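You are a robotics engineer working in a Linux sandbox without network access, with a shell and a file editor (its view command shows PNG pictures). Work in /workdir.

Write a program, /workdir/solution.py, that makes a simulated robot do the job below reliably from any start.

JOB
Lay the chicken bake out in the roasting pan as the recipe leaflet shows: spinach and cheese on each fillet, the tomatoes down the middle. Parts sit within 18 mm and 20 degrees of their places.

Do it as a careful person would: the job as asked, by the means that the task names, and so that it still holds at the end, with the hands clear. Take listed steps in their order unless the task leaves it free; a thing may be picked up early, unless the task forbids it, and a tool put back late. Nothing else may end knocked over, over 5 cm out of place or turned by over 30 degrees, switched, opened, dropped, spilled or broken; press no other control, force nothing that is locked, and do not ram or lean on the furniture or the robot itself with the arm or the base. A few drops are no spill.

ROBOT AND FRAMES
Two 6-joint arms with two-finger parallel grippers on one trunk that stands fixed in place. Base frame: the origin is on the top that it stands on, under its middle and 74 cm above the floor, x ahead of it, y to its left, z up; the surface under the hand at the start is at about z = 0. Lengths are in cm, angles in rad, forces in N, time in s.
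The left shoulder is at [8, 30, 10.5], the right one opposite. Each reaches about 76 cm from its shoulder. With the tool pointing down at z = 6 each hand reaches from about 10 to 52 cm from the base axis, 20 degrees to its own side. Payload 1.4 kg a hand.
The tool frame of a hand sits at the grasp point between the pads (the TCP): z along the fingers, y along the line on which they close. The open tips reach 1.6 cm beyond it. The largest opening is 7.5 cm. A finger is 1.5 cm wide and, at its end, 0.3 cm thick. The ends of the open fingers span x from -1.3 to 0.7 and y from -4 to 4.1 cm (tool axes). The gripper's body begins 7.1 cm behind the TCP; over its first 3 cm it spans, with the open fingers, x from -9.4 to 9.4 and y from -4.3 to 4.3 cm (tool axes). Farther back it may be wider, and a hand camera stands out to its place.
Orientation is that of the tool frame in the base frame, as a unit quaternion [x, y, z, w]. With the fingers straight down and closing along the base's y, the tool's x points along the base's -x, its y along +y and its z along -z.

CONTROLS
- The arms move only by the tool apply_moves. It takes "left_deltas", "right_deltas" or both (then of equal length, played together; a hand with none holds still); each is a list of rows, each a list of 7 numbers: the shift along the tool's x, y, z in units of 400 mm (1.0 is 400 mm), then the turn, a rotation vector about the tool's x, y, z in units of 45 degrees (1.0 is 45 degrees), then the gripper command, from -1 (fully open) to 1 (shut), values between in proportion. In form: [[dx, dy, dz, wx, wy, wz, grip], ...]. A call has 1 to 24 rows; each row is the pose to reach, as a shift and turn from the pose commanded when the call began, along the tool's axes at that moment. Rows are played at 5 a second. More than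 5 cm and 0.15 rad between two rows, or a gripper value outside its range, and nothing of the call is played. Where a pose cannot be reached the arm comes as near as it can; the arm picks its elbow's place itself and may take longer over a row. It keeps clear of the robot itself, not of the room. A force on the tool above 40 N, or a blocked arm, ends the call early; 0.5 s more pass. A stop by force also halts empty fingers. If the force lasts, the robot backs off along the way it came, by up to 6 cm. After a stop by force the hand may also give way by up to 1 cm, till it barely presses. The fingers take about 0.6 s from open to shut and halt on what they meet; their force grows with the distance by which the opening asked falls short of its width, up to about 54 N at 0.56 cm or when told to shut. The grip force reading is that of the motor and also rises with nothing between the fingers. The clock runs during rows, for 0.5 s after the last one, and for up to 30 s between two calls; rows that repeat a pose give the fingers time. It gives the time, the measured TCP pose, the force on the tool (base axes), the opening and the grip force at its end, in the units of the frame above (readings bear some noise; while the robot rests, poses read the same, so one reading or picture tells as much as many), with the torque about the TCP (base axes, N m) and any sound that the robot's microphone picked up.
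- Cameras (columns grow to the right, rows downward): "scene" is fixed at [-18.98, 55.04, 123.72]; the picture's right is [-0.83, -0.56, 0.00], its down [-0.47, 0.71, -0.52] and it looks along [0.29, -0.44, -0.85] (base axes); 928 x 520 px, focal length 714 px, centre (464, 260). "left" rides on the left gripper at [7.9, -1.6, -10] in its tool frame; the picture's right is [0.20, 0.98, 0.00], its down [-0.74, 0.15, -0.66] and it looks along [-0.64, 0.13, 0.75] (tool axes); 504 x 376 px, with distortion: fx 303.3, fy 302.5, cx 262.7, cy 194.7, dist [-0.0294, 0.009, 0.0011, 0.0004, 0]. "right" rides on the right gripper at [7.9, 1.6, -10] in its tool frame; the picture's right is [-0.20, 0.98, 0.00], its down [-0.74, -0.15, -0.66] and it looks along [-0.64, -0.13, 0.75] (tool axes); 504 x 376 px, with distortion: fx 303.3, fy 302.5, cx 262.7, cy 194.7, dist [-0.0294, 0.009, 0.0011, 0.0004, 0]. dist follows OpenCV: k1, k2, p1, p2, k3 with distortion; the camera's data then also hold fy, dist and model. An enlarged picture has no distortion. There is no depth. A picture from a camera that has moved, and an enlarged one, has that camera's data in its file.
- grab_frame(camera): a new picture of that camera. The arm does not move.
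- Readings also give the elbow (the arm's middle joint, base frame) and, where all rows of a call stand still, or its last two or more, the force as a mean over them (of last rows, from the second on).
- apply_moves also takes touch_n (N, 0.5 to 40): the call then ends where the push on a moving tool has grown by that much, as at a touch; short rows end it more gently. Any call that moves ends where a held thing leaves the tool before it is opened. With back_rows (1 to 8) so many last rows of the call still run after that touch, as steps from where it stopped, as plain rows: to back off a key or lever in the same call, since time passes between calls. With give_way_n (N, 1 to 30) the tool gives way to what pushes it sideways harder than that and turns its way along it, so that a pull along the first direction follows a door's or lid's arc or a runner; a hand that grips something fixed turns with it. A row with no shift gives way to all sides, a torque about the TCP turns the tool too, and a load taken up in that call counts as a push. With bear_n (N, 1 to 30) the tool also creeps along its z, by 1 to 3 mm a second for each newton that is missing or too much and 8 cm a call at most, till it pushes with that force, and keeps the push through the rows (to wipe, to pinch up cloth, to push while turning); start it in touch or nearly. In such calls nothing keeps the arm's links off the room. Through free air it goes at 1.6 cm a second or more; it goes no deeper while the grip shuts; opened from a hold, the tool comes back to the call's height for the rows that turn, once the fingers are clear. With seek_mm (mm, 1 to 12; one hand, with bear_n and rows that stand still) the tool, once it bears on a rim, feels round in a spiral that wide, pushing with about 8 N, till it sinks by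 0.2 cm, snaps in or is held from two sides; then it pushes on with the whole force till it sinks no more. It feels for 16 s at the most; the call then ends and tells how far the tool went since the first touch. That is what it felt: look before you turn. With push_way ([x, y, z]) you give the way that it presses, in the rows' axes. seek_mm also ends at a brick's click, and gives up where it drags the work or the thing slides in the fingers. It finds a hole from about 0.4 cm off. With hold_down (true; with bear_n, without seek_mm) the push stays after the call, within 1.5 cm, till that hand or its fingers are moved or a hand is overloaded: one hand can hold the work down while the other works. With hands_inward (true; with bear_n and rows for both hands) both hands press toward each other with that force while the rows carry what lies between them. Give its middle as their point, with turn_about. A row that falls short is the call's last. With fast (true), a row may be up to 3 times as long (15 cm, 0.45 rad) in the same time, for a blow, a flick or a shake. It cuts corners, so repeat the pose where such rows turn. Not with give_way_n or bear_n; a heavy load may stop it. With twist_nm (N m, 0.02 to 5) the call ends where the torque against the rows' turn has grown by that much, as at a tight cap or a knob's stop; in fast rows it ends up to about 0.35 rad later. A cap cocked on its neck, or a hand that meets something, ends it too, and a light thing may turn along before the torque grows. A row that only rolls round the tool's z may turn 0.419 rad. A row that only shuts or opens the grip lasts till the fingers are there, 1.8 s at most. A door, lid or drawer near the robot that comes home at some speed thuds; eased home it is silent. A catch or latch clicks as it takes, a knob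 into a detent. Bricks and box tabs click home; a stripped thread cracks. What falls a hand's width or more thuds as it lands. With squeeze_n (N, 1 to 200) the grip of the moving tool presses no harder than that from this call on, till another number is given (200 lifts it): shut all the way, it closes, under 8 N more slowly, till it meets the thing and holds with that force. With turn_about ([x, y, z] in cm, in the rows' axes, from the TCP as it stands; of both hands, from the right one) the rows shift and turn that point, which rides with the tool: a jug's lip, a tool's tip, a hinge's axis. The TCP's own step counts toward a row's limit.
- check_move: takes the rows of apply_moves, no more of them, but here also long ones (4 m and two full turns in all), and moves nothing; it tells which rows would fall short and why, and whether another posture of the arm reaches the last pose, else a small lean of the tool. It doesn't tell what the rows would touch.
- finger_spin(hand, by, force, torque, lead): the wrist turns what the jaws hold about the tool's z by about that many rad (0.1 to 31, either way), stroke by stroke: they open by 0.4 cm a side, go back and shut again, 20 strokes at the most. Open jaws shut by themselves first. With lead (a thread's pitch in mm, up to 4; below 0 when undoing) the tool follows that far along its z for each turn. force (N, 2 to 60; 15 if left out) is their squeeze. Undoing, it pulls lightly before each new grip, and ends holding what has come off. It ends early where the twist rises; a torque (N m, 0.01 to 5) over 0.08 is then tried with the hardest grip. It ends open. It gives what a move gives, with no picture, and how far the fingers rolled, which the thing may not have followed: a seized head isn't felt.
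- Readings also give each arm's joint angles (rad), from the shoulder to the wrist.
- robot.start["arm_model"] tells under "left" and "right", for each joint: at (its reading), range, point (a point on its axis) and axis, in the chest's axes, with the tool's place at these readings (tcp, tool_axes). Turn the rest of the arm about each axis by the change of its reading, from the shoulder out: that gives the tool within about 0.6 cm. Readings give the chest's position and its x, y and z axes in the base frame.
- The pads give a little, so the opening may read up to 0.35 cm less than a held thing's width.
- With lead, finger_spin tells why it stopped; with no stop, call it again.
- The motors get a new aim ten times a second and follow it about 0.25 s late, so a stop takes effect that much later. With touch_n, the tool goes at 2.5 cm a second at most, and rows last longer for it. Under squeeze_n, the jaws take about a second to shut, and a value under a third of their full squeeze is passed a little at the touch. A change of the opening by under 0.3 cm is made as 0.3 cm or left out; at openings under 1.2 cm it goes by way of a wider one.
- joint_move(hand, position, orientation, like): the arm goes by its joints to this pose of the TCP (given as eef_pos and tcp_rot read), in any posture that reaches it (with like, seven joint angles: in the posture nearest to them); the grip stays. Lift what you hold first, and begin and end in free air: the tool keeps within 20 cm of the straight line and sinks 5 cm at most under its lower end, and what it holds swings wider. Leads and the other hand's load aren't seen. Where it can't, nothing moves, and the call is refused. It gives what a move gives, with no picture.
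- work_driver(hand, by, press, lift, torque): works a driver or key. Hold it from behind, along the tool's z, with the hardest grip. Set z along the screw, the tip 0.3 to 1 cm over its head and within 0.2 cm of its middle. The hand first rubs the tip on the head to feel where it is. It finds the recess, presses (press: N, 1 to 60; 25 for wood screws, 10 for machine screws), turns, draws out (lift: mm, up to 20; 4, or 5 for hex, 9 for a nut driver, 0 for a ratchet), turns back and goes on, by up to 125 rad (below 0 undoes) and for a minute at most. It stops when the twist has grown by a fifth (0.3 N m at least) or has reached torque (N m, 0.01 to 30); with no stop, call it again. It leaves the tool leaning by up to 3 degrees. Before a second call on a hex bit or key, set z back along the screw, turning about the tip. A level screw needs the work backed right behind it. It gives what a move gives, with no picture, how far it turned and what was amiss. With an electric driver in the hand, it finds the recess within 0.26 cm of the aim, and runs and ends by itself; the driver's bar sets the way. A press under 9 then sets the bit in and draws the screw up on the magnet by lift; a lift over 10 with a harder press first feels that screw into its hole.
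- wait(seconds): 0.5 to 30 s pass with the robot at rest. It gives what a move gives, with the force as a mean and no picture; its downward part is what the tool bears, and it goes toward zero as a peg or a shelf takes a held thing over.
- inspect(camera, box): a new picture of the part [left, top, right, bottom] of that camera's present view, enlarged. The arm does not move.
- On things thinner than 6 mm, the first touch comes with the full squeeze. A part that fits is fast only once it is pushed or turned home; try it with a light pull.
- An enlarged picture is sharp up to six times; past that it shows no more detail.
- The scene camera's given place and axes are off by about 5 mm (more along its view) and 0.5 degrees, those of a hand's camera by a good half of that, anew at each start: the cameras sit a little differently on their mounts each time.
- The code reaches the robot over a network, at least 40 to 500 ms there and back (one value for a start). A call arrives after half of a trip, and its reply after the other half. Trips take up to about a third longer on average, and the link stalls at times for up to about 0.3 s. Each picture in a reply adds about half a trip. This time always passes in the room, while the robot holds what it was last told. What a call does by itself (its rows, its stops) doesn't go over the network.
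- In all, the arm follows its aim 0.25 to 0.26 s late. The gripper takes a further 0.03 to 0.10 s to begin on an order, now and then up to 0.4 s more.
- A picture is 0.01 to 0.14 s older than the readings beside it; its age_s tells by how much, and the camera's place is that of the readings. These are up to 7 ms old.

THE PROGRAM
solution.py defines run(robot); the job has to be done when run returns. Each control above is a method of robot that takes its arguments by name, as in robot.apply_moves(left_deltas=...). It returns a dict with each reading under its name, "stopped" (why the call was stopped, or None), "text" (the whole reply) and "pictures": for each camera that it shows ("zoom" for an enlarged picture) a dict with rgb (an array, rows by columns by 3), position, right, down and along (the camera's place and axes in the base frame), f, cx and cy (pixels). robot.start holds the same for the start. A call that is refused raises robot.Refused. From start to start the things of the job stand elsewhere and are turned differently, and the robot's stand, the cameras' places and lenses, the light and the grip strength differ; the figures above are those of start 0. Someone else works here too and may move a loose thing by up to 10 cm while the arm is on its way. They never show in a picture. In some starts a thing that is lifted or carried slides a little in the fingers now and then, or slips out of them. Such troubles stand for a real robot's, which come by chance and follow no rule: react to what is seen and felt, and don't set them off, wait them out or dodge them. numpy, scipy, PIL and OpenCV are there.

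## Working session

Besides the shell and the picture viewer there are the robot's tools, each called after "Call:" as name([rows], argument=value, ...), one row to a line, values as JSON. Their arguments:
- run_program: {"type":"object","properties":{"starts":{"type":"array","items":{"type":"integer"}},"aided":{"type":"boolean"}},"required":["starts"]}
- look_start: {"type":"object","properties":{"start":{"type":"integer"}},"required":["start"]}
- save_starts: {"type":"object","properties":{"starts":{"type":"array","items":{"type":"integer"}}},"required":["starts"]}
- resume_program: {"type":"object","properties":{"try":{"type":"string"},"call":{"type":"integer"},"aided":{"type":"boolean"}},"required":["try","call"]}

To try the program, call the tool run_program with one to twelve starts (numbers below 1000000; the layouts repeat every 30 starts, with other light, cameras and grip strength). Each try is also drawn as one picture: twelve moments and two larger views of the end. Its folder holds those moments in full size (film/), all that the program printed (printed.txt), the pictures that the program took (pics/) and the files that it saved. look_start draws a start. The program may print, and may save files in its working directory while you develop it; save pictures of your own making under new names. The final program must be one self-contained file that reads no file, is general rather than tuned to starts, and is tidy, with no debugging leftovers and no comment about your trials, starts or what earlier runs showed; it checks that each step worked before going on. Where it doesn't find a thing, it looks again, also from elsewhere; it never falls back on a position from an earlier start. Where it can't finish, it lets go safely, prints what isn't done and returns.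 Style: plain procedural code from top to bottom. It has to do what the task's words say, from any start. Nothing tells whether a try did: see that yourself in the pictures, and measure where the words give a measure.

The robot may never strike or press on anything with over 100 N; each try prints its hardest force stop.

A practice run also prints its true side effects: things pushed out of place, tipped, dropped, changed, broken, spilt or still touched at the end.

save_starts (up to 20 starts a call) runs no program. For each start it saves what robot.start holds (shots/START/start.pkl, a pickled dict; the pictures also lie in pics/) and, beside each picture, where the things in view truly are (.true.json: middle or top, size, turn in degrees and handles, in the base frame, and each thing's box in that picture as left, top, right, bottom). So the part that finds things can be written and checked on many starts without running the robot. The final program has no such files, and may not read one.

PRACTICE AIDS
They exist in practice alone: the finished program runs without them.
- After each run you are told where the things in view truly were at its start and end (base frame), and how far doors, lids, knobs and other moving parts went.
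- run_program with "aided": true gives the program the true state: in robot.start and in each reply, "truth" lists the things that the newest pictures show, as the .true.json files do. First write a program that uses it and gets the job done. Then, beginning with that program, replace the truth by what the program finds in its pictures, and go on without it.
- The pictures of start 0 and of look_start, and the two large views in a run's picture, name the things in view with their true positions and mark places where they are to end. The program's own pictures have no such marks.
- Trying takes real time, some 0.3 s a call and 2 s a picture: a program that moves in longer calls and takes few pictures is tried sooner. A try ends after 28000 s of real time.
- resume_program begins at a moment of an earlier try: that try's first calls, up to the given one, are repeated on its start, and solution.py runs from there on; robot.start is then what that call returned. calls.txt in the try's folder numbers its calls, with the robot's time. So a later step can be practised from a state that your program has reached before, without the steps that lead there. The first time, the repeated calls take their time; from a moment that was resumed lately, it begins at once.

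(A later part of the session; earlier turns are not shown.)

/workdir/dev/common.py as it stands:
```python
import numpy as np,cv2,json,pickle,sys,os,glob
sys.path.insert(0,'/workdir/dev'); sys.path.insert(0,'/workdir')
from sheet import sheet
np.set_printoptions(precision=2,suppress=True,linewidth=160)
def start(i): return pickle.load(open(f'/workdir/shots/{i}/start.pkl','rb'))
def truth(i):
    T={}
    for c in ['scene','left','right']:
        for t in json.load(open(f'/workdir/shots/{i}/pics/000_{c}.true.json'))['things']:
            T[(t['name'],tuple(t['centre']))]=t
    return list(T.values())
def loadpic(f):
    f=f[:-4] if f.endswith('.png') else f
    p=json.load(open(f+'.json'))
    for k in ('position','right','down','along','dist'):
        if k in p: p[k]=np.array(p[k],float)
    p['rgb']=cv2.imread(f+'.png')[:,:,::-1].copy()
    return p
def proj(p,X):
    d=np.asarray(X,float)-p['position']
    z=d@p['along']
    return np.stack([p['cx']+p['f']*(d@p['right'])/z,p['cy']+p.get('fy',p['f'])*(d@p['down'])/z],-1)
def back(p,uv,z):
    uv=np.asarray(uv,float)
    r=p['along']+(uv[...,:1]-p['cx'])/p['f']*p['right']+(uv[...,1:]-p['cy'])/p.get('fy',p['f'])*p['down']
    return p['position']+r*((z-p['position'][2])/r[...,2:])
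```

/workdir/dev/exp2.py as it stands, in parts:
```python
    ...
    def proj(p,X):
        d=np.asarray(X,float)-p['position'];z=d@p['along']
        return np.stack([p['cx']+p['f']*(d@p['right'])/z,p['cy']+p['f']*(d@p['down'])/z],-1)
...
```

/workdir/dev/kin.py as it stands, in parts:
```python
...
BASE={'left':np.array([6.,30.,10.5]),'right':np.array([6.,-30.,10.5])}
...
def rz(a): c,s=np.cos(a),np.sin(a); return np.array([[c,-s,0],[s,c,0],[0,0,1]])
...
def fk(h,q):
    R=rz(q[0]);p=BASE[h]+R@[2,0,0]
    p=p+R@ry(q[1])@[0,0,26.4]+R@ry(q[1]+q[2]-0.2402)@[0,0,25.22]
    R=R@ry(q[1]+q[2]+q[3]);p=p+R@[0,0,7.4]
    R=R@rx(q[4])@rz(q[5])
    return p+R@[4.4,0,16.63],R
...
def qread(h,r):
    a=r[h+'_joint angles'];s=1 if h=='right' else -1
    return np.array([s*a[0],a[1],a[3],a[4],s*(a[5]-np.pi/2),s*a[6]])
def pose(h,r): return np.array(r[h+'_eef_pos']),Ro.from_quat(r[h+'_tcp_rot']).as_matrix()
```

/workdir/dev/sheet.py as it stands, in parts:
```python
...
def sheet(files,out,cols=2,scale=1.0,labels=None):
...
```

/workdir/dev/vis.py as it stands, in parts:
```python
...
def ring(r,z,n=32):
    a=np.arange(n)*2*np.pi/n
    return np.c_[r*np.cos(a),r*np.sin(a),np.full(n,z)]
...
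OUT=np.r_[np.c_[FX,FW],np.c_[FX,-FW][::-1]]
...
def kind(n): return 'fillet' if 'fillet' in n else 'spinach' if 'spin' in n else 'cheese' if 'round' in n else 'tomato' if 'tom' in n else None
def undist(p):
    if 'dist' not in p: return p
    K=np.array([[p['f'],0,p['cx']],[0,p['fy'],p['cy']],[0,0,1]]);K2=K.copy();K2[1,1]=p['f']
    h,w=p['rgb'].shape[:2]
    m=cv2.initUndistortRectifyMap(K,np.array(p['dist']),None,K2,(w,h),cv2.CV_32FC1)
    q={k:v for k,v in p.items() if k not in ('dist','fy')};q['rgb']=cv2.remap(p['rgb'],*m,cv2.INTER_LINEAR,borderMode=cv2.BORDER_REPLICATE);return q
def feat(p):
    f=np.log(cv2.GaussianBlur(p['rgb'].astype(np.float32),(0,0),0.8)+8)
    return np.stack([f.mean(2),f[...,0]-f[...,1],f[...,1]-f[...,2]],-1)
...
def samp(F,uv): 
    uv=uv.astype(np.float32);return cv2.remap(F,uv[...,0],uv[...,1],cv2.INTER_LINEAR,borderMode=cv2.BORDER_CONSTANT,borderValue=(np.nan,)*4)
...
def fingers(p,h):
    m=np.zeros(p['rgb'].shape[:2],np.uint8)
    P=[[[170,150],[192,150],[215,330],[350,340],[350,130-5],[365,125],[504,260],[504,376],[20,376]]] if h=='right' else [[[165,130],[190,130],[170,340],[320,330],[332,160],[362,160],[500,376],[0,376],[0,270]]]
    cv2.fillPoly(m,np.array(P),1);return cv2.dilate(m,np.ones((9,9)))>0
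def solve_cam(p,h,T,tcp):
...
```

```bash
cd /workdir; cat dev/vis.py; cat dev/fitmodel.py; nproc; free -g; python -c "import cv2, scipy, numpy; print(cv2.__version__, scipy.__version__, numpy.__version__)"
```

```text
from common import *
from kin import *
from scipy.optimize import least_squares
def ring(r,z,n=32):
    a=np.arange(n)*2*np.pi/n
    return np.c_[r*np.cos(a),r*np.sin(a),np.full(n,z)]
FX=np.array([-5.05,-4.9,-4.5,-4,-3,-2,-1,0,1,2,3,4,4.5,4.9,5.05])
FW=np.array([0.3,0.8,1.35,1.7,2.15,2.33,2.35,2.3,2.25,2.1,1.8,1.4,1.15,0.75,0.3])
OUT=np.r_[np.c_[FX,FW],np.c_[FX,-FW][::-1]]
SH={'fillet':np.vstack([np.c_[(OUT*s),np.full(len(OUT),z)] for s,z in (((.95,.88),-1.05),((1,1),-0.3),((.94,.92),0.45),((.8,.72),1.0))]),
 'spinach':np.vstack([ring(2.1,-.75),ring(2.2,0),ring(2.05,.75)]),
 'cheese':np.vstack([ring(1.72,-.75),ring(1.85,-.55),ring(1.85,.55),ring(1.72,.75)]),
 'tomato':np.vstack([ring(1.45*np.cos(a),1.3*np.sin(a)) for a in np.linspace(-1.4,1.4,11)])}
def kind(n): return 'fillet' if 'fillet' in n else 'spinach' if 'spin' in n else 'cheese' if 'round' in n else 'tomato' if 'tom' in n else None
def undist(p):
    if 'dist' not in p: return p
    K=np.array([[p['f'],0,p['cx']],[0,p['fy'],p['cy']],[0,0,1]]);K2=K.copy();K2[1,1]=p['f']
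    h,w=p['rgb'].shape[:2]
    m=cv2.initUndistortRectifyMap(K,np.array(p['dist']),None,K2,(w,h),cv2.CV_32FC1)
    q={k:v for k,v in p.items() if k not in ('dist','fy')};q['rgb']=cv2.remap(p['rgb'],*m,cv2.INTER_LINEAR,borderMode=cv2.BORDER_REPLICATE);return q
def feat(p):
    f=np.log(cv2.GaussianBlur(p['rgb'].astype(np.float32),(0,0),0.8)+8)
    return np.stack([f.mean(2),f[...,0]-f[...,1],f[...,1]-f[...,2]],-1)
def outline(p,P,n=40):
    uv=proj(p,P);idx=cv2.convexHull(uv.astype(np.float32),returnPoints=False)[:,0]
    idx=np.r_[idx,idx[0]];L=np.r_[0,np.cumsum(np.linalg.norm(np.diff(uv[idx],axis=0),axis=1))]
    t=(np.arange(n)+.5)*L[-1]/n
    X=np.stack([np.interp(t,L,P[idx,k]) for k in range(3)],1)
    u=proj(p,X);d=np.roll(u,-1,0)-np.roll(u,1,0);N=np.c_[d[:,1],-d[:,0]];N/=np.linalg.norm(N,axis=1)[:,None]
    if ((u-u.mean(0))*N).sum()<0:N=-N
    return X,u,N
def samp(F,uv): 
    uv=uv.astype(np.float32);return cv2.remap(F,uv[...,0],uv[...,1],cv2.INTER_LINEAR,borderMode=cv2.BORDER_CONSTANT,borderValue=(np.nan,)*4)
def moved(p,x,c):
    Q=Ro.from_rotvec(x[:3]).as_matrix();q=dict(p)
    for k in ('right','down','along'):q[k]=Q@p[k]
    q['position']=c+Q@(p['position']-c)+x[3:6];return q
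W=np.array([0.25,1,1.5],np.float32)
def edges(F,u,N,w,ki):
    t=np.arange(-w,w+.01,.5)
    S=samp(F,u[:,None]+t[None,:,None]*N[:,None])
    d=S[:,:-4]-S[:,4:]
    lum=samp(F,u-4*N)
    if ki=='fillet': g=d[...,1]*2
    elif ki=='spinach': g=-d[...,0]*.5+d[...,2]*.3
    else: g=np.hypot(d[...,0]*.25,np.maximum(0,d[...,1]*.6+d[...,2])*1.5)
    tt=t[2:-2];g=np.nan_to_num(g)*np.exp(-.5*(tt/(w*.7))**2)
    k=g.argmax(1);ok=(g.max(1)>0.04)&np.isfinite(S).all((1,2))
    return tt[k],ok
def fingers(p,h):
    m=np.zeros(p['rgb'].shape[:2],np.uint8)
    P=[[[170,150],[192,150],[215,330],[350,340],[350,130-5],[365,125],[504,260],[504,376],[20,376]]] if h=='right' else [[[165,130],[190,130],[170,340],[320,330],[332,160],[362,160],[500,376],[0,376],[0,270]]]
    cv2.fillPoly(m,np.array(P),1);return cv2.dilate(m,np.ones((9,9)))>0
def solve_cam(p,h,T,tcp):
    p=undist(p);F=feat(p);F[fingers(p,h)]=np.nan
    O=[(kind(t['name']),SH[kind(t['name'])]@rz(np.radians(t['yaw'])).T+t['centre']) for t in T if kind(t['name'])]
    O=[(k,P) for k,P in O if ((P-p['position'])@p['along']).min()>5 and np.linalg.norm(P.mean(0)-p['position'])<38]
    if not O: return None
    C=[outline(p,P,24) for k,P in O];u=np.vstack([c[1] for c in C]);N=np.vstack([c[2] for c in C])
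    sh=np.stack(np.meshgrid(np.arange(-36,37,2),np.arange(-36,37,2)),-1).reshape(-1,1,2)
    d=np.nan_to_num(samp(F,u-4*N+sh)-samp(F,u+4*N+sh))
    s=sh[np.minimum(np.hypot(d[...,1],d[...,2]),.5).sum(1).argmax(),0]
    r=(-s[0]*p['down']+s[1]*p['right'])/p['f']*0.9
    x=np.r_[r,np.cross(r,tcp-p['position'])]
    for w in (12,8,6,4,4):
        q=moved(p,x,tcp);XX=[];UU=[];NN=[];no=0
        for k,P in O:
            X,u,N=outline(q,P);t,ok=edges(F,u,N,w,k)
            if ok.sum()<15: continue
            no+=1;XX.append(X[ok]);UU.append((u+t[:,None]*N)[ok]);NN.append(N[ok])
        if no<3: return None
        XX,UU,NN=map(np.vstack,(XX,UU,NN))
        fr=lambda x:((proj(moved(p,x,tcp),XX)-UU)*NN).sum(1)
        r=least_squares(fr,x,loss='soft_l1',f_scale=0.7,x_scale=[.03]*3+[1]*3);x=r.x
    return x,no,np.median(abs(r.fun)),moved(p,x,tcp),(XX,UU,NN)
from vis import *
res=pickle.load(open('dev/cams.pkl','rb'))
def mountof(h,r,p):
    t,R=pose(h,r);return R.T@(p['position']-t),R.T@np.c_[p['right'],p['down'],p['along']]
def grav(h,q):
    a1=q[1];a2=q[1]+q[2]-.24;a3=q[1]+q[2]+q[3]
    t3=np.sin(a3)*np.cos(q[4])*0.12
    t2=np.sin(a2)*.4+t3;t1=np.sin(a1)*.7+t2
    return np.array([t1,t2,t3,np.sin(q[4])*.1])
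for i in (16,4,9,10,14):
  for h in ('right',):
    s=start(i);mp,mR=mountof(h,s,s['pictures'][h])
    D=[(ik(h,*pose(h,v[1])),v[0],v[2]) for k,v in res.items() if k[:2]==(i,h) and v[0][2]<1.2]
    if len(D)<4: continue
    p0=undist(s['pictures'][h])
    def cam(x,q,qc,mode):
        d=x[:6].copy()
        if 'g' in mode: d[1:5]+=x[12:16]*grav(h,q)
        if 'b' in mode: d+=x[16:22]*np.tanh((qc-q)/0.003)
        t,R=fk(h,q+d)
        if 's' in mode: t=t+x[22:25]
        if 'r' in mode: Q=Ro.from_rotvec([x[25],x[26],0]).as_matrix();t=BASE[h]+Q@(t-BASE[h]);R=Q@R
        M=R@Ro.from_rotvec(x[6:9]).as_matrix()@mR
        return dict(p0,position=t+R@(mp+x[9:12]),right=M[:,0],down=M[:,1],along=M[:,2]),t
    print(i,h,len(D),'own',np.mean([o[2] for q,o,c in D]).round(2))
    for mode in ('','s','sr','sg','sb'):
        def f(x): return np.concatenate([((proj(cam(x,q,ik(h,*c),mode)[0],o[4][0])-o[4][1])*o[4][2]).sum(1)*.2 for q,o,c in D]+[x[:6]/.08,x[6:9]/.004,x[9:12]/.2,x[12:16]/.05,x[16:22]/.01,x[22:25]/3,x[25:]/.03])
        r=least_squares(f,np.zeros(27),loss='soft_l1',f_scale=.4);x=r.x
        e=np.array([cam(x,q,ik(h,*c),mode)[1]-fk(h,q)[0]-o[0][3:] for q,o,c in D])
        print('  ',mode,'res',np.median(abs(r.fun[:-27])/.2).round(2),'off',np.degrees(x[:6]).round(1),'he',np.degrees(x[6:9]).round(1),x[9:12],'s',x[22:25],'r',np.degrees(x[25:]).round(1),*(('g',np.degrees(x[12:16]).round(1)) if 'g' in mode else ()),*(('b',np.degrees(x[16:22]).round(2)) if 'b' in mode else ()))
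2
               total        used        free      shared  buff/cache   available
Mem:               3           0           3           0           0           3
Swap:              0           0           0
4.12.0 1.16.1 2.3.5
```

```bash
cd /workdir; ls runs/007_start12 runs/007_start12/pics | head -60; cat dev/sheet.py; python - <<'E'
import sys; sys.path.insert(0,'dev')
from common import *
s,log=pickle.load(open('runs/007_start12/log.pkl','rb'))
print(s.keys()); print(log[1]['r'].keys()); print(log[1]['r']['text']); print(log[1]['g'].keys()); print(log[1]['g']['text'])
for t in s['truth']: print(t)
E
```

```text
runs/007_start12:
calls.txt
film
film.png
log.pkl
pics
printed.txt
solution.py

runs/007_start12/pics:
000_left.json
000_left.png
000_right.json
000_right.png
000_scene.json
000_scene.png
001_scene.json
001_scene.png
003_left.json
003_left.png
006_left.json
006_left.png
008_left.json
008_left.png
011_left.json
011_left.png
013_left.json
013_left.png
016_left.json
016_left.png
018_left.json
018_left.png
020_left.json
020_left.png
023_left.json
023_left.png
025_left.json
025_left.png
028_left.json
028_left.png
030_left.json
030_left.png
032_left.json
032_left.png
035_left.json
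035_left.png
038_left.json
038_left.png
040_zoom.json
040_zoom.png
043_zoom.json
043_zoom.png
047_right.json
047_right.png
049_right.json
049_right.png
051_right.json
051_right.png
054_right.json
054_right.png
import cv2,numpy as np,sys
def sheet(files,out,cols=2,scale=1.0,labels=None):
    ims=[]
    for i,f in enumerate(files):
        im=cv2.imread(f) if isinstance(f,str) else f.copy()
        if scale!=1: im=cv2.resize(im,None,fx=scale,fy=scale,interpolation=cv2.INTER_AREA if scale<1 else cv2.INTER_CUBIC)
        if labels: cv2.putText(im,str(labels[i]),(5,20),0,0.6,(0,255,255),2)
        ims.append(im)
    h=max(i.shape[0] for i in ims);w=max(i.shape[1] for i in ims)
    rows=(len(ims)+cols-1)//cols
    S=np.zeros((rows*h,cols*w,3),np.uint8)
    for k,im in enumerate(ims):
        S[k//cols*h:k//cols*h+im.shape[0],k%cols*w:k%cols*w+im.shape[1]]=im
    cv2.imwrite(out,S)
dict_keys(['stopped', 'text', 'time_s', 'left_eef_pos', 'left_tcp_rot', 'left_wrist_force', 'left_ft_torque', 'left_finger_gap', 'left_grasp_force', 'left_joint angles', 'left_elbow', 'right_eef_pos', 'right_tcp_rot', 'right_wrist_force', 'right_ft_torque', 'right_finger_gap', 'right_grasp_force', 'right_joint angles', 'right_elbow', 'chest position', 'chest axes', 'head pan, tilt', 'truth', 'pictures', 'arm_model'])
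dict_keys(['stopped', 'text', 'time_s', 'left_eef_pos', 'left_tcp_rot', 'left_wrist_force', 'left_mean force', 'left_ft_torque', 'left_finger_gap', 'left_grasp_force', 'left_joint angles', 'left_elbow', 'right_eef_pos', 'right_tcp_rot', 'right_wrist_force', 'right_mean force', 'right_ft_torque', 'right_finger_gap', 'right_grasp_force', 'right_joint angles', 'right_elbow', "left joints allow a turn about the tool's z of", 'chest position', 'chest axes', 'head pan, tilt', 'truth', 'pictures'])
time_s: 5.0
left_eef_pos: [27.64, 52.06, 19.8]
left_tcp_rot: [0.955, -0.221, 0.194, 0.018]
left_wrist_force: [1.6, 3.6, 1.3]
left_mean force: [0.86, 3.71, 2.14]
left_ft_torque: [0.05, 0.02, 0.0]
left_finger_gap: 7.5
left_grasp_force: 0.1
left_joint angles: [-1.138, 0.049, 0.0, 1.602, 1.443, 1.182, 1.557]
left_elbow: [7.39, 32.99, 36.9]
right_eef_pos: [39.94, -29.69, 13.06]
right_tcp_rot: [0.004, 1.0, 0.005, 0.003]
right_wrist_force: [-0.6, 0.8, 0.0]
right_mean force: [-0.08, 0.23, 0.0]
right_ft_torque: [-0.01, -0.02, -0.02]
right_finger_gap: 7.5
right_grasp_force: 0.1
right_joint angles: [0.003, 0.435, 0.0, 1.272, 1.429, 1.56, 0.012]
right_elbow: [19.1, -29.99, 34.49]
left joints allow a turn about the tool's z of: [3.84, -0.349]
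chest position: [0.01, 0.01, 10.5]
chest axes: [[1.0, 0.0, 0.0], [0.0, 1.0, 0.0], [0.0, 0.0, 1.0]]
head pan, tilt: [0.155, 0.939]
dict_keys(['stopped', 'text', 'taken', 'truth', 'pictures'])
taken
{'name': 'foil-lined roasting pan', 'centre': [32.9, 14.2, 2.0], 'size': [31.0, 23.0, 4.0], 'yaw': -84.0, 'tilt': 0, 'foot_top_z': [0.0, 4.0]}
{'name': 'raw chicken fillet', 'centre': [40.9, 50.9, 1.5], 'size': [10.2, 4.8, 2.2], 'yaw': 6.0, 'tilt': 0, 'foot_top_z': [0.4, 2.6]}
{'name': 'spinach portion', 'centre': [47.3, -10.3, 1.2], 'size': [4.2, 4.2, 1.6], 'yaw': -90.0, 'tilt': 0, 'foot_top_z': [0.4, 2.0]}
{'name': 'mozzarella round', 'centre': [47.3, -17.7, 1.2], 'size': [3.7, 3.7, 1.5], 'yaw': -90.0, 'tilt': 0, 'foot_top_z': [0.4, 1.9]}
{'name': 'red cherry tomato', 'centre': [33.9, -24.7, 1.7], 'size': [2.9, 2.9, 2.6], 'yaw': -90.0, 'tilt': 0, 'foot_top_z': [0.4, 3.0]}
{'name': 'raw chicken fillet', 'centre': [42.5, 42.1, 1.5], 'size': [10.2, 4.8, 2.2], 'yaw': -166.0, 'tilt': 0, 'foot_top_z': [0.4, 2.6]}
{'name': 'spinach portion', 'centre': [40.6, -10.3, 1.2], 'size': [4.2, 4.2, 1.6], 'yaw': -40.0, 'tilt': 0, 'foot_top_z': [0.4, 2.0]}
{'name': 'cheddar round', 'centre': [33.9, -17.7, 1.2], 'size': [3.7, 3.7, 1.5], 'yaw': -90.0, 'tilt': 0, 'foot_top_z': [0.4, 1.9]}
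{'name': 'yellow cherry tomato', 'centre': [49.3, -24.0, 1.7], 'size': [2.9, 2.9, 2.6], 'yaw': 129.0, 'tilt': 0, 'foot_top_z': [0.4, 3.0]}
{'name': 'spinach portion', 'centre': [33.9, -10.3, 1.2], 'size': [4.2, 4.2, 1.6], 'yaw': 10.0, 'tilt': 0, 'foot_top_z': [0.4, 2.0]}
{'name': 'cheddar round', 'centre': [10.6, -17.6, 0.8], 'size': [3.7, 3.7, 1.5], 'yaw': -148.0, 'tilt': 0, 'foot_top_z': [0.0, 1.5]}
{'name': 'yellow cherry tomato', 'centre': [40.6, -24.7, 1.7], 'size': [2.9, 2.9, 2.6], 'yaw': -90.0, 'tilt': 0, 'foot_top_z': [0.4, 3.0]}
{'name': 'raw chicken fillet', 'centre': [29.1, 39.7, 1.5], 'size': [10.2, 4.8, 2.2], 'yaw': -174.0, 'tilt': 0, 'foot_top_z': [0.4, 2.6]}
{'name': 'spinach portion', 'centre': [26.0, -13.0, 1.2], 'size': [4.2, 4.2, 1.6], 'yaw': 28.0, 'tilt': 0, 'foot_top_z': [0.4, 2.0]}
{'name': 'mozzarella round', 'centre': [40.6, -17.7, 1.2], 'size': [3.7, 3.7, 1.5], 'yaw': -90.0, 'tilt': 0, 'foot_top_z': [0.4, 1.9]}
{'name': 'red cherry tomato', 'centre': [27.2, -24.7, 1.7], 'size': [2.9, 2.9, 2.6], 'yaw': -90.0, 'tilt': 0, 'foot_top_z': [0.4, 3.0]}
```

View /workdir/start0/pics/000_scene.png

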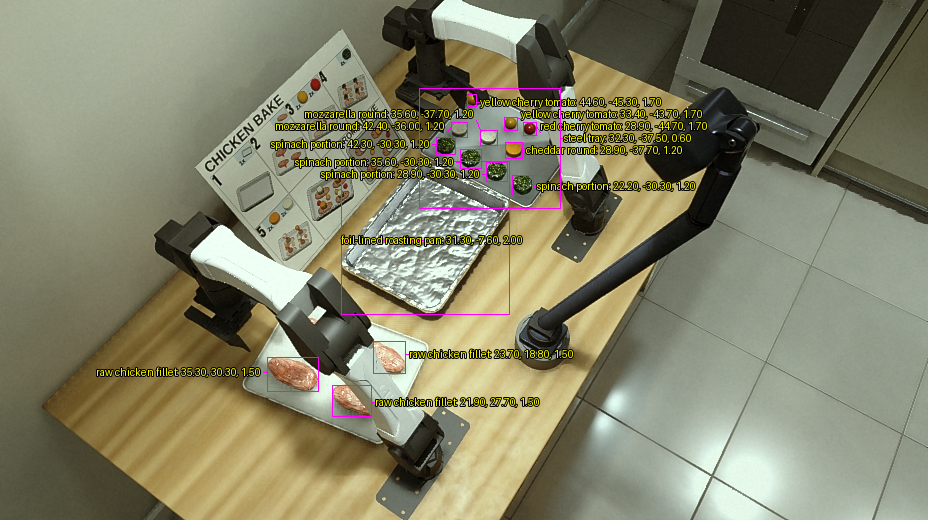

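View /workdir/dev/leaflet_rect.png

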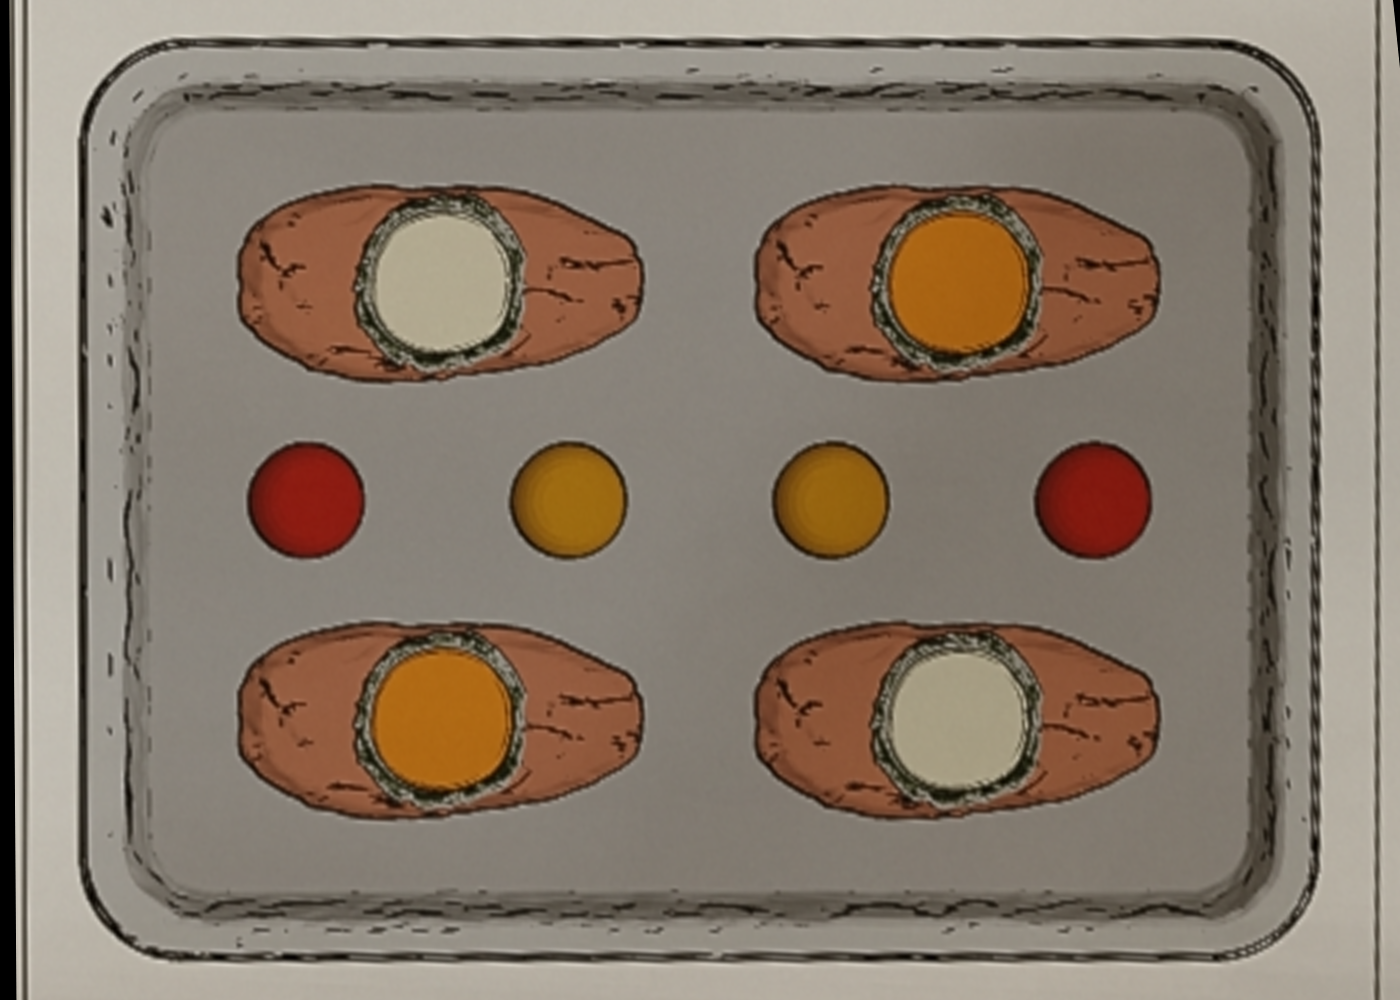

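```bash
cd /workdir; python - <<'E'
import sys; sys.path.insert(0,'dev')
from common import *
s,log=pickle.load(open('runs/007_start9/log.pkl','rb'))
ims=[l['g']['pictures'][l['h']]['rgb'][::-1,::-1,::-1] for l in log if l['h']=='left']
sheet(ims,'dev/a.png',cols=4,scale=0.7,labels=list(range(len(ims))))
E
```

```text
(no output)
```

View /workdir/dev/a.png

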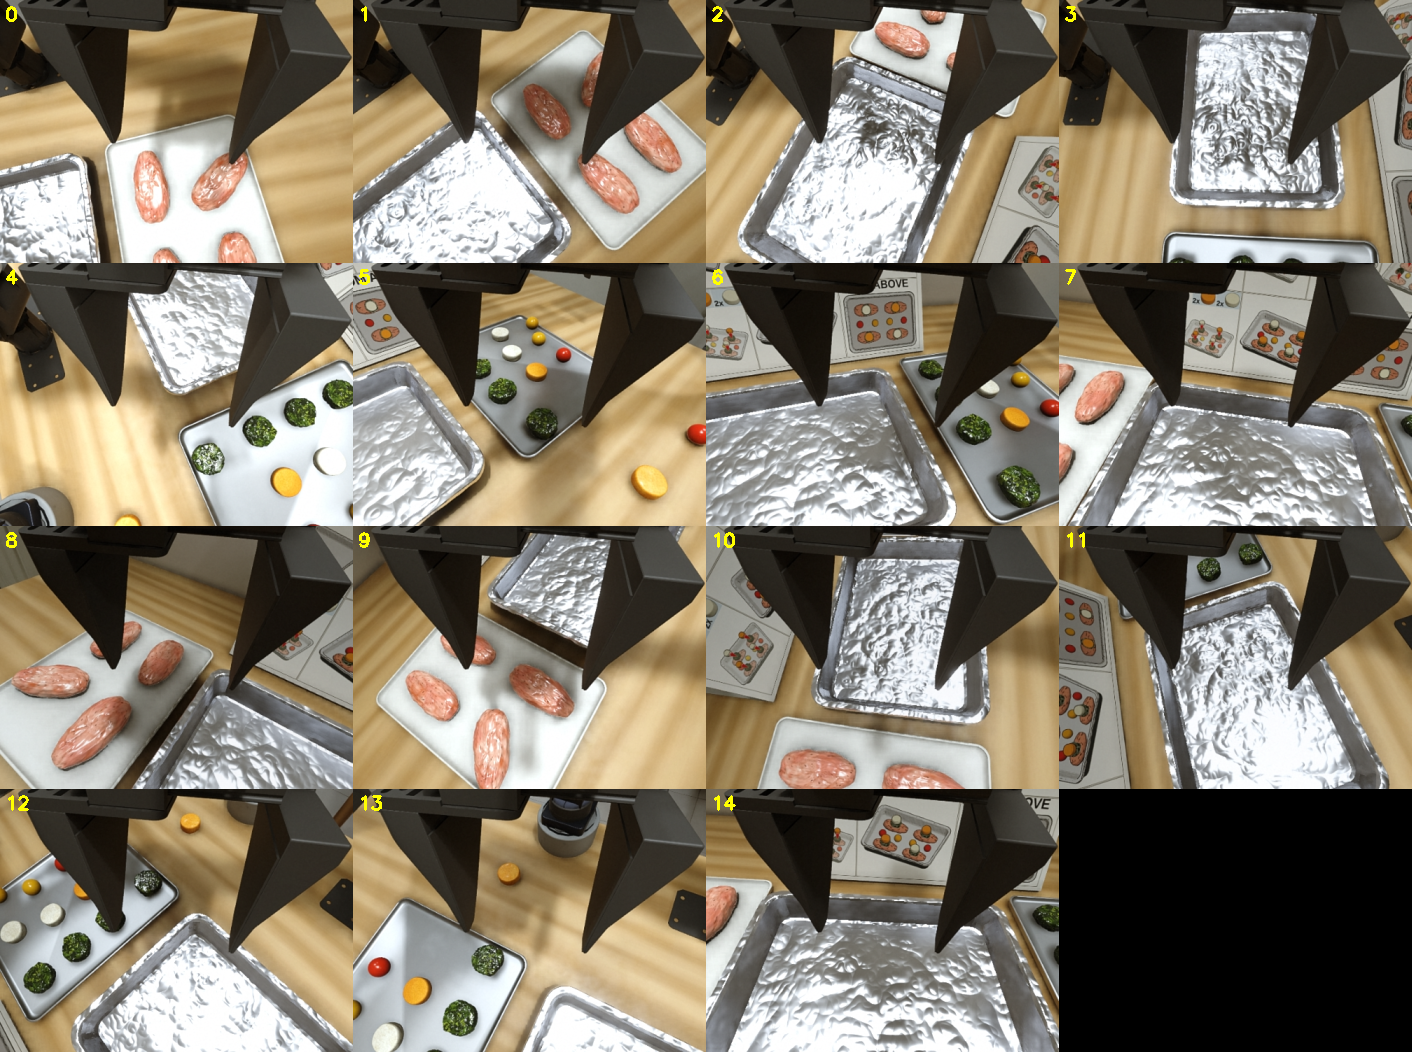

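```bash
cd /workdir; cat > dev/stats.py <<'E'
from vis import *
def alltruth(s,log):
    T={}
    for r in [s]+[l[k] for l in log for k in ('r','g') if k in l]:
        for t in r.get('truth',[]): T[(t['name'],tuple(np.round(t['centre'],0)))]=t
    return list(T.values())
if __name__=='__main__':
  for f in sorted(glob.glob('runs/007_*/log.pkl'))+sorted(glob.glob('runs/006_start[05]/log.pkl'))+['runs/006_start17/log.pkl']:
    s,log=pickle.load(open(f,'rb'));T=alltruth(s,log)
    for h in ('left','right'):
        C={}
        for l in log:
            if l['h']!=h: continue
            p=l['g']['pictures'][h]
            o=solve_cam(p,h,T,pose(h,l['r'])[0])
            if o is None or o[2]>1: continue
            q=o[3];F=feat(q);F[fingers(q,h)]=np.nan
            def add(n,X):
                X=X[(X-q['position'])@q['along']>5]
                if len(X)==0: return
                v=samp(F,proj(q,X)[None])[0];v=v[np.isfinite(v).all(1)]
                if len(v)>len(X)*.7: C.setdefault(n,[]).append(np.median(v,0))
            for t in T:
                c=np.array(t['centre'])
                if kind(t['name']):
                    add(t['name'].split()[0][:4],np.vstack([ring(r,.3,12) for r in (.4,.8,1.1)])+c)
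                    if 'mozz' in t['name']: add('steel',ring(3.1,-.8)+c)
                    if 'fillet' in t['name']: add('white',(np.c_[OUT*[1.1,1.5],-np.ones(len(OUT))])@rz(np.radians(t['yaw'])).T+c)
                if 'pan' in t['name']: add('foil',ring(6,-1.6)+c);add('wood',np.c_[np.full(20,15),np.linspace(-5,20,20),np.zeros(20)])
        print(f[5:-8],h[0],' '.join('%s %.1f %.2f %.2f|'%(n,*np.median(C[n],0)) for n in ('foil','steel','mozz','white','wood','raw','ched','yell','red','spin') if n in C))
E
python dev/stats.py 2>&1 | tail -30
```

```text
007_start10 l white 5.3 -0.00 -0.00| raw 5.0 0.32 0.12|
007_start10 r foil 5.0 0.00 -0.00| steel 5.3 -0.02 -0.02| mozz 5.4 0.00 0.06| ched 4.8 0.32 1.00| yell 4.3 0.29 1.63| red 3.9 1.37 0.42| spin 4.1 -0.10 0.45|
007_start12 l white 5.3 0.03 0.04| raw 5.0 0.37 0.18|
007_start12 r steel 5.4 -0.03 -0.02| mozz 5.5 -0.01 0.04| wood 5.3 0.10 0.21| ched 5.0 0.29 0.91| yell 4.5 0.27 1.69| red 4.1 1.33 0.49| spin 4.3 -0.12 0.57|
007_start13 l white 5.5 -0.04 -0.00| raw 5.4 0.20 0.08|
007_start13 r foil 5.2 -0.01 -0.01| steel 5.4 -0.02 -0.00| mozz 5.4 -0.00 0.06| ched 5.1 0.27 0.83| yell 4.6 0.28 1.67| red 4.0 1.33 0.53| spin 4.1 -0.10 0.61|
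007_start16 l white 5.5 -0.01 0.02| raw 5.3 0.32 0.15|
007_start16 r foil 4.9 0.01 0.02| steel 5.2 -0.01 -0.01| mozz 5.3 0.01 0.07| ched 4.7 0.33 1.08| yell 4.4 0.28 1.71| red 3.9 1.36 0.47| spin 4.0 -0.08 0.57|
007_start2 l white 5.4 0.02 0.07| raw 5.1 0.33 0.21|
007_start2 r foil 5.2 -0.01 0.03| steel 5.4 -0.03 0.02| mozz 5.4 -0.01 0.10| ched 5.0 0.28 1.01| yell 4.6 0.25 1.64| red 4.1 1.29 0.55| spin 4.3 -0.10 0.52|
007_start4 l mozz 5.5 0.01 0.04| white 5.3 0.03 0.04| raw 5.1 0.30 0.17| spin 4.3 -0.11 0.79|
007_start4 r steel 5.5 -0.01 0.01| mozz 5.3 0.02 0.08| ched 4.8 0.32 1.04| yell 4.4 0.33 1.76| red 3.9 1.41 0.60| spin 4.1 -0.06 0.51|
007_start9 l foil 5.2 -0.01 0.00| steel 5.1 -0.03 -0.00| mozz 5.5 -0.01 0.03| white 5.3 -0.01 0.02| wood 5.0 0.15 0.35| raw 5.2 0.32 0.18| ched 4.9 0.29 1.02| yell 4.7 0.22 1.61| red 4.2 1.32 0.59| spin 4.3 -0.14 0.62|
007_start9 r steel 5.4 -0.00 0.01| mozz 5.4 0.01 0.07| wood 5.2 0.13 0.26| ched 4.9 0.31 0.88| yell 4.7 0.24 1.64| red 4.1 1.29 0.54| spin 4.3 -0.09 0.49|
006_start0 l steel 4.6 0.02 0.05| mozz 5.0 -0.02 0.02| white 5.3 0.00 0.05| wood 5.2 0.12 0.30| raw 5.2 0.25 0.14| yell 4.5 0.02 0.14| spin 4.6 0.01 0.05|
006_start0 r foil 4.8 -0.01 -0.01| steel 5.1 -0.05 -0.05| mozz 5.1 -0.01 0.05| raw 5.1 0.34 0.14| ched 4.7 0.31 1.06| yell 4.5 0.27 1.80| red 3.8 1.36 0.51| spin 4.0 -0.13 0.69|
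006_start5 l white 5.4 -0.02 0.04| raw 5.2 0.30 0.19|
006_start5 r foil 4.8 0.05 0.11| steel 5.1 0.02 0.07| mozz 5.4 0.02 0.12| white 4.6 0.10 0.16| wood 5.0 0.20 0.44| raw 4.5 0.12 0.15| ched 4.8 0.34 1.26| yell 4.3 0.34 1.72| red 3.8 1.45 0.69| spin 3.9 -0.06 0.76|
006_start17 l steel 5.2 0.00 0.03| mozz 5.6 0.00 0.03| white 5.4 0.01 0.04| raw 5.3 0.24 0.14| yell 4.4 0.32 1.63| spin 4.3 -0.11 0.72|
006_start17 r foil 5.1 -0.04 -0.02| steel 5.2 -0.05 -0.00| mozz 5.5 -0.06 -0.00| white 5.2 0.14 0.12| raw 5.2 0.17 0.21| ched 5.1 0.18 0.69| yell 4.9 0.15 1.36| red 4.3 1.21 0.54| spin 4.3 -0.17 0.75|
```

```bash
cd /workdir; cat > dev/crops.py <<'E'
from stats import *
ims=[]
for f in sorted(glob.glob('runs/007_*/log.pkl'))+sorted(glob.glob('runs/006_start[05]/log.pkl'))+['runs/006_start17/log.pkl']:
    s,log=pickle.load(open(f,'rb'));T=alltruth(s,log);row=[]
    for l in log:
        h=l['h']
        if h not in BASE: continue
        p=undist(l['g']['pictures'][h]);m=fingers(p,h)
        for t in T:
            if 'mozz' in t['name'] and (np.array(t['centre'])-p['position'])@p['along']>5:
                u,v=proj(p,t['centre']).astype(int)
                if 50<u<454 and 50<v<326 and not m[v,u]: row.append(p['rgb'][v-50:v+50,u-50:u+50,::-1])
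    row=row[::max(1,len(row)//12)][:12];ims+=row+[np.zeros((100,100,3),np.uint8)]*(12-len(row))
sheet(ims,'dev/a.png',cols=12)
E
python dev/crops.py
```

```text
(no output)
```

View /workdir/dev/a.png

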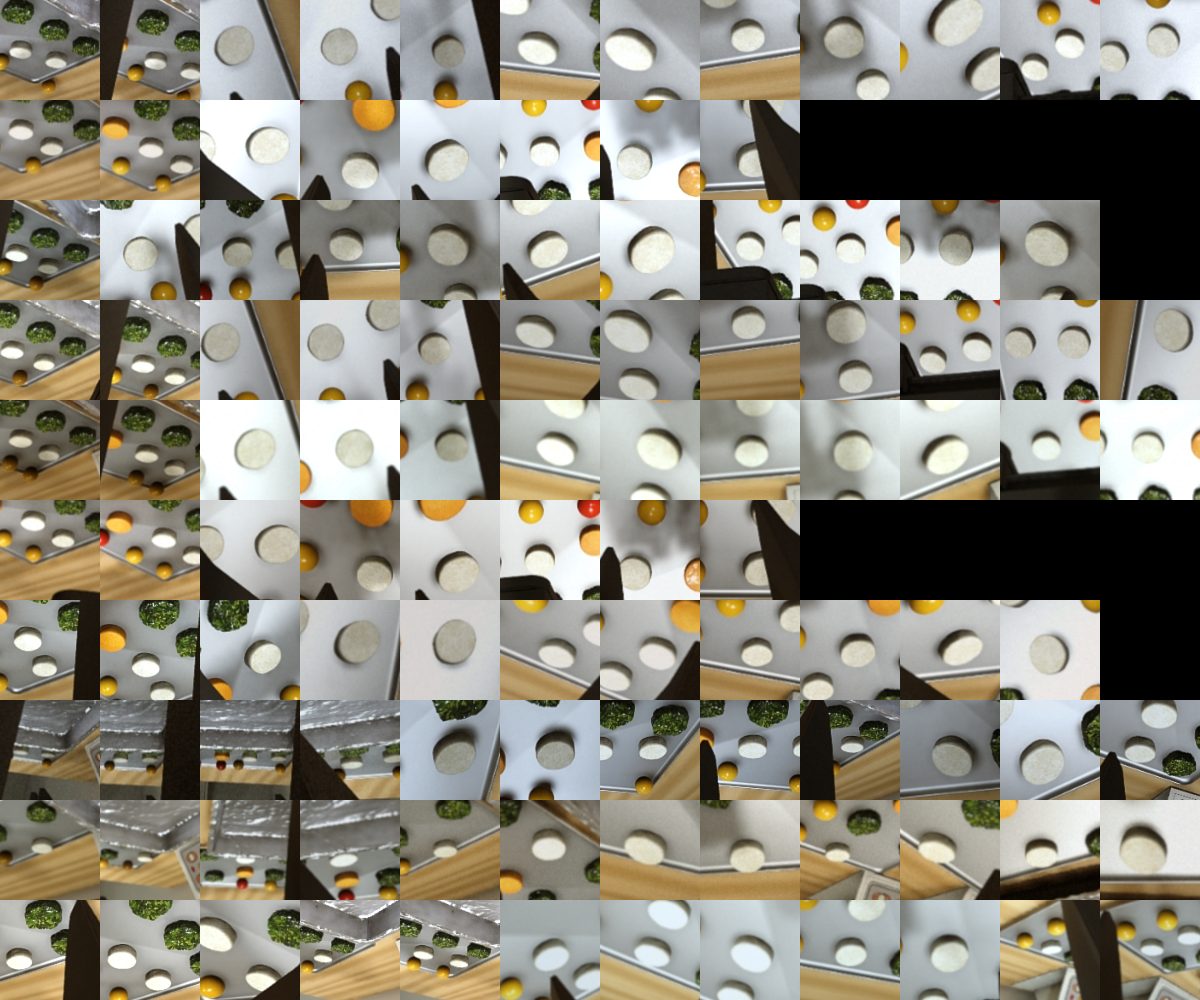

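```bash
cd /workdir
python - <<'E'
import sys; sys.path.insert(0,'dev')
from stats import *
s,log=pickle.load(open('runs/006_start2/log.pkl','rb'))
ims=[];lab=[]
for h in ('left','right'):
    L=[l for l in log if l['h']==h]
    print([l['r'][h+'_finger_gap'] for l in L])
    O=[undist(l['g']['pictures'][h])['rgb'] for l in L if l['r'][h+'_finger_gap']>7.4]
    ims.append((255*(np.median(O,0)/255)**.6).astype(np.uint8)[:,:,::-1].copy())
    for l in L:
        if l['r'][h+'_finger_gap']<7.4: ims.append((255*(undist(l['g']['pictures'][h])['rgb']/255)**.6).astype(np.uint8)[:,:,::-1].copy())
print(len(ims))
for im in ims:
    for u in range(0,504,50): cv2.line(im,(u,370),(u,376),(0,255,255));cv2.line(im,(u,0),(u,6),(0,255,255))
sheet(ims[:8],'dev/a.png',cols=len(ims[:8])//2)
# reading consistency
for h in ('left','right'):
    E=[];E2=[];M=[]
    for l in log:
        if l['h']!=h: continue
        t,R=fk(h,qread(h,l['r']));t2,R2=pose(h,l['r']);p=l['g']['pictures'][h]
        E.append(np.r_[t2-t,np.degrees(Ro.from_matrix(R2@R.T).as_rotvec())])
        C=np.c_[p['right'],p['down'],p['along']]
        M.append(np.r_[R.T@(p['position']-t),np.degrees(Ro.from_matrix(R.T@C).as_rotvec())]);E2.append(np.r_[R2.T@(p['position']-t2),np.degrees(Ro.from_matrix(R2.T@C).as_rotvec())])
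    np.set_printoptions(precision=3)
    print(np.mean(E,0),np.std(E,0));print(np.mean(M,0),np.std(M,0));print(np.mean(E2,0),np.std(E2,0))
print({k:v for k,v in p.items() if k!='rgb'})
E
```

```text
[7.49, 7.49, 7.49, 7.49, 7.49, 7.49, 7.49, 7.49, 7.49, 7.49, 7.49, 7.49, 7.49, 7.49, 7.49, 4.88, 2.61, 0.0]
[7.49, 7.49, 7.49, 7.49, 7.49, 7.49, 7.49, 7.49, 7.49, 7.49, 7.49, 7.49, 7.49, 7.49, 7.49, 4.88, 2.61, 0.0]
8
[ 0.015 -0.012  0.    -0.015 -0.025 -0.028] [0.022 0.021 0.024 0.021 0.059 0.082]
[  7.837  -1.618 -10.009 -34.345 -28.016  74.73 ] [0.048 0.058 0.018 0.058 0.054 0.061]
[  7.845  -1.627 -10.012 -34.352 -27.988  74.711] [0.041 0.059 0.018 0.046 0.048 0.043]
[-0.008 -0.009 -0.004 -0.003  0.017 -0.   ] [0.017 0.018 0.025 0.043 0.067 0.061]
[  7.89    1.592 -10.026 -29.477 -36.257  96.83 ] [0.072 0.076 0.027 0.042 0.052 0.059]
[  7.888   1.601 -10.029 -29.487 -36.256  96.837] [0.07  0.065 0.019 0.059 0.072 0.043]
{'position': array([ 26.81, -24.92,  23.5 ]), 'right': array([0.025, 1.   , 0.009]), 'down': array([ 0.75 , -0.025,  0.661]), 'along': array([ 0.661, -0.009, -0.75 ]), 'f': 303.3, 'cx': 262.7, 'cy': 194.7, 'fy': 302.5, 'dist': array([-0.029,  0.009,  0.001,  0.   ,  0.   ]), 'model': 'radial', 'age_s': 0.016}
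```

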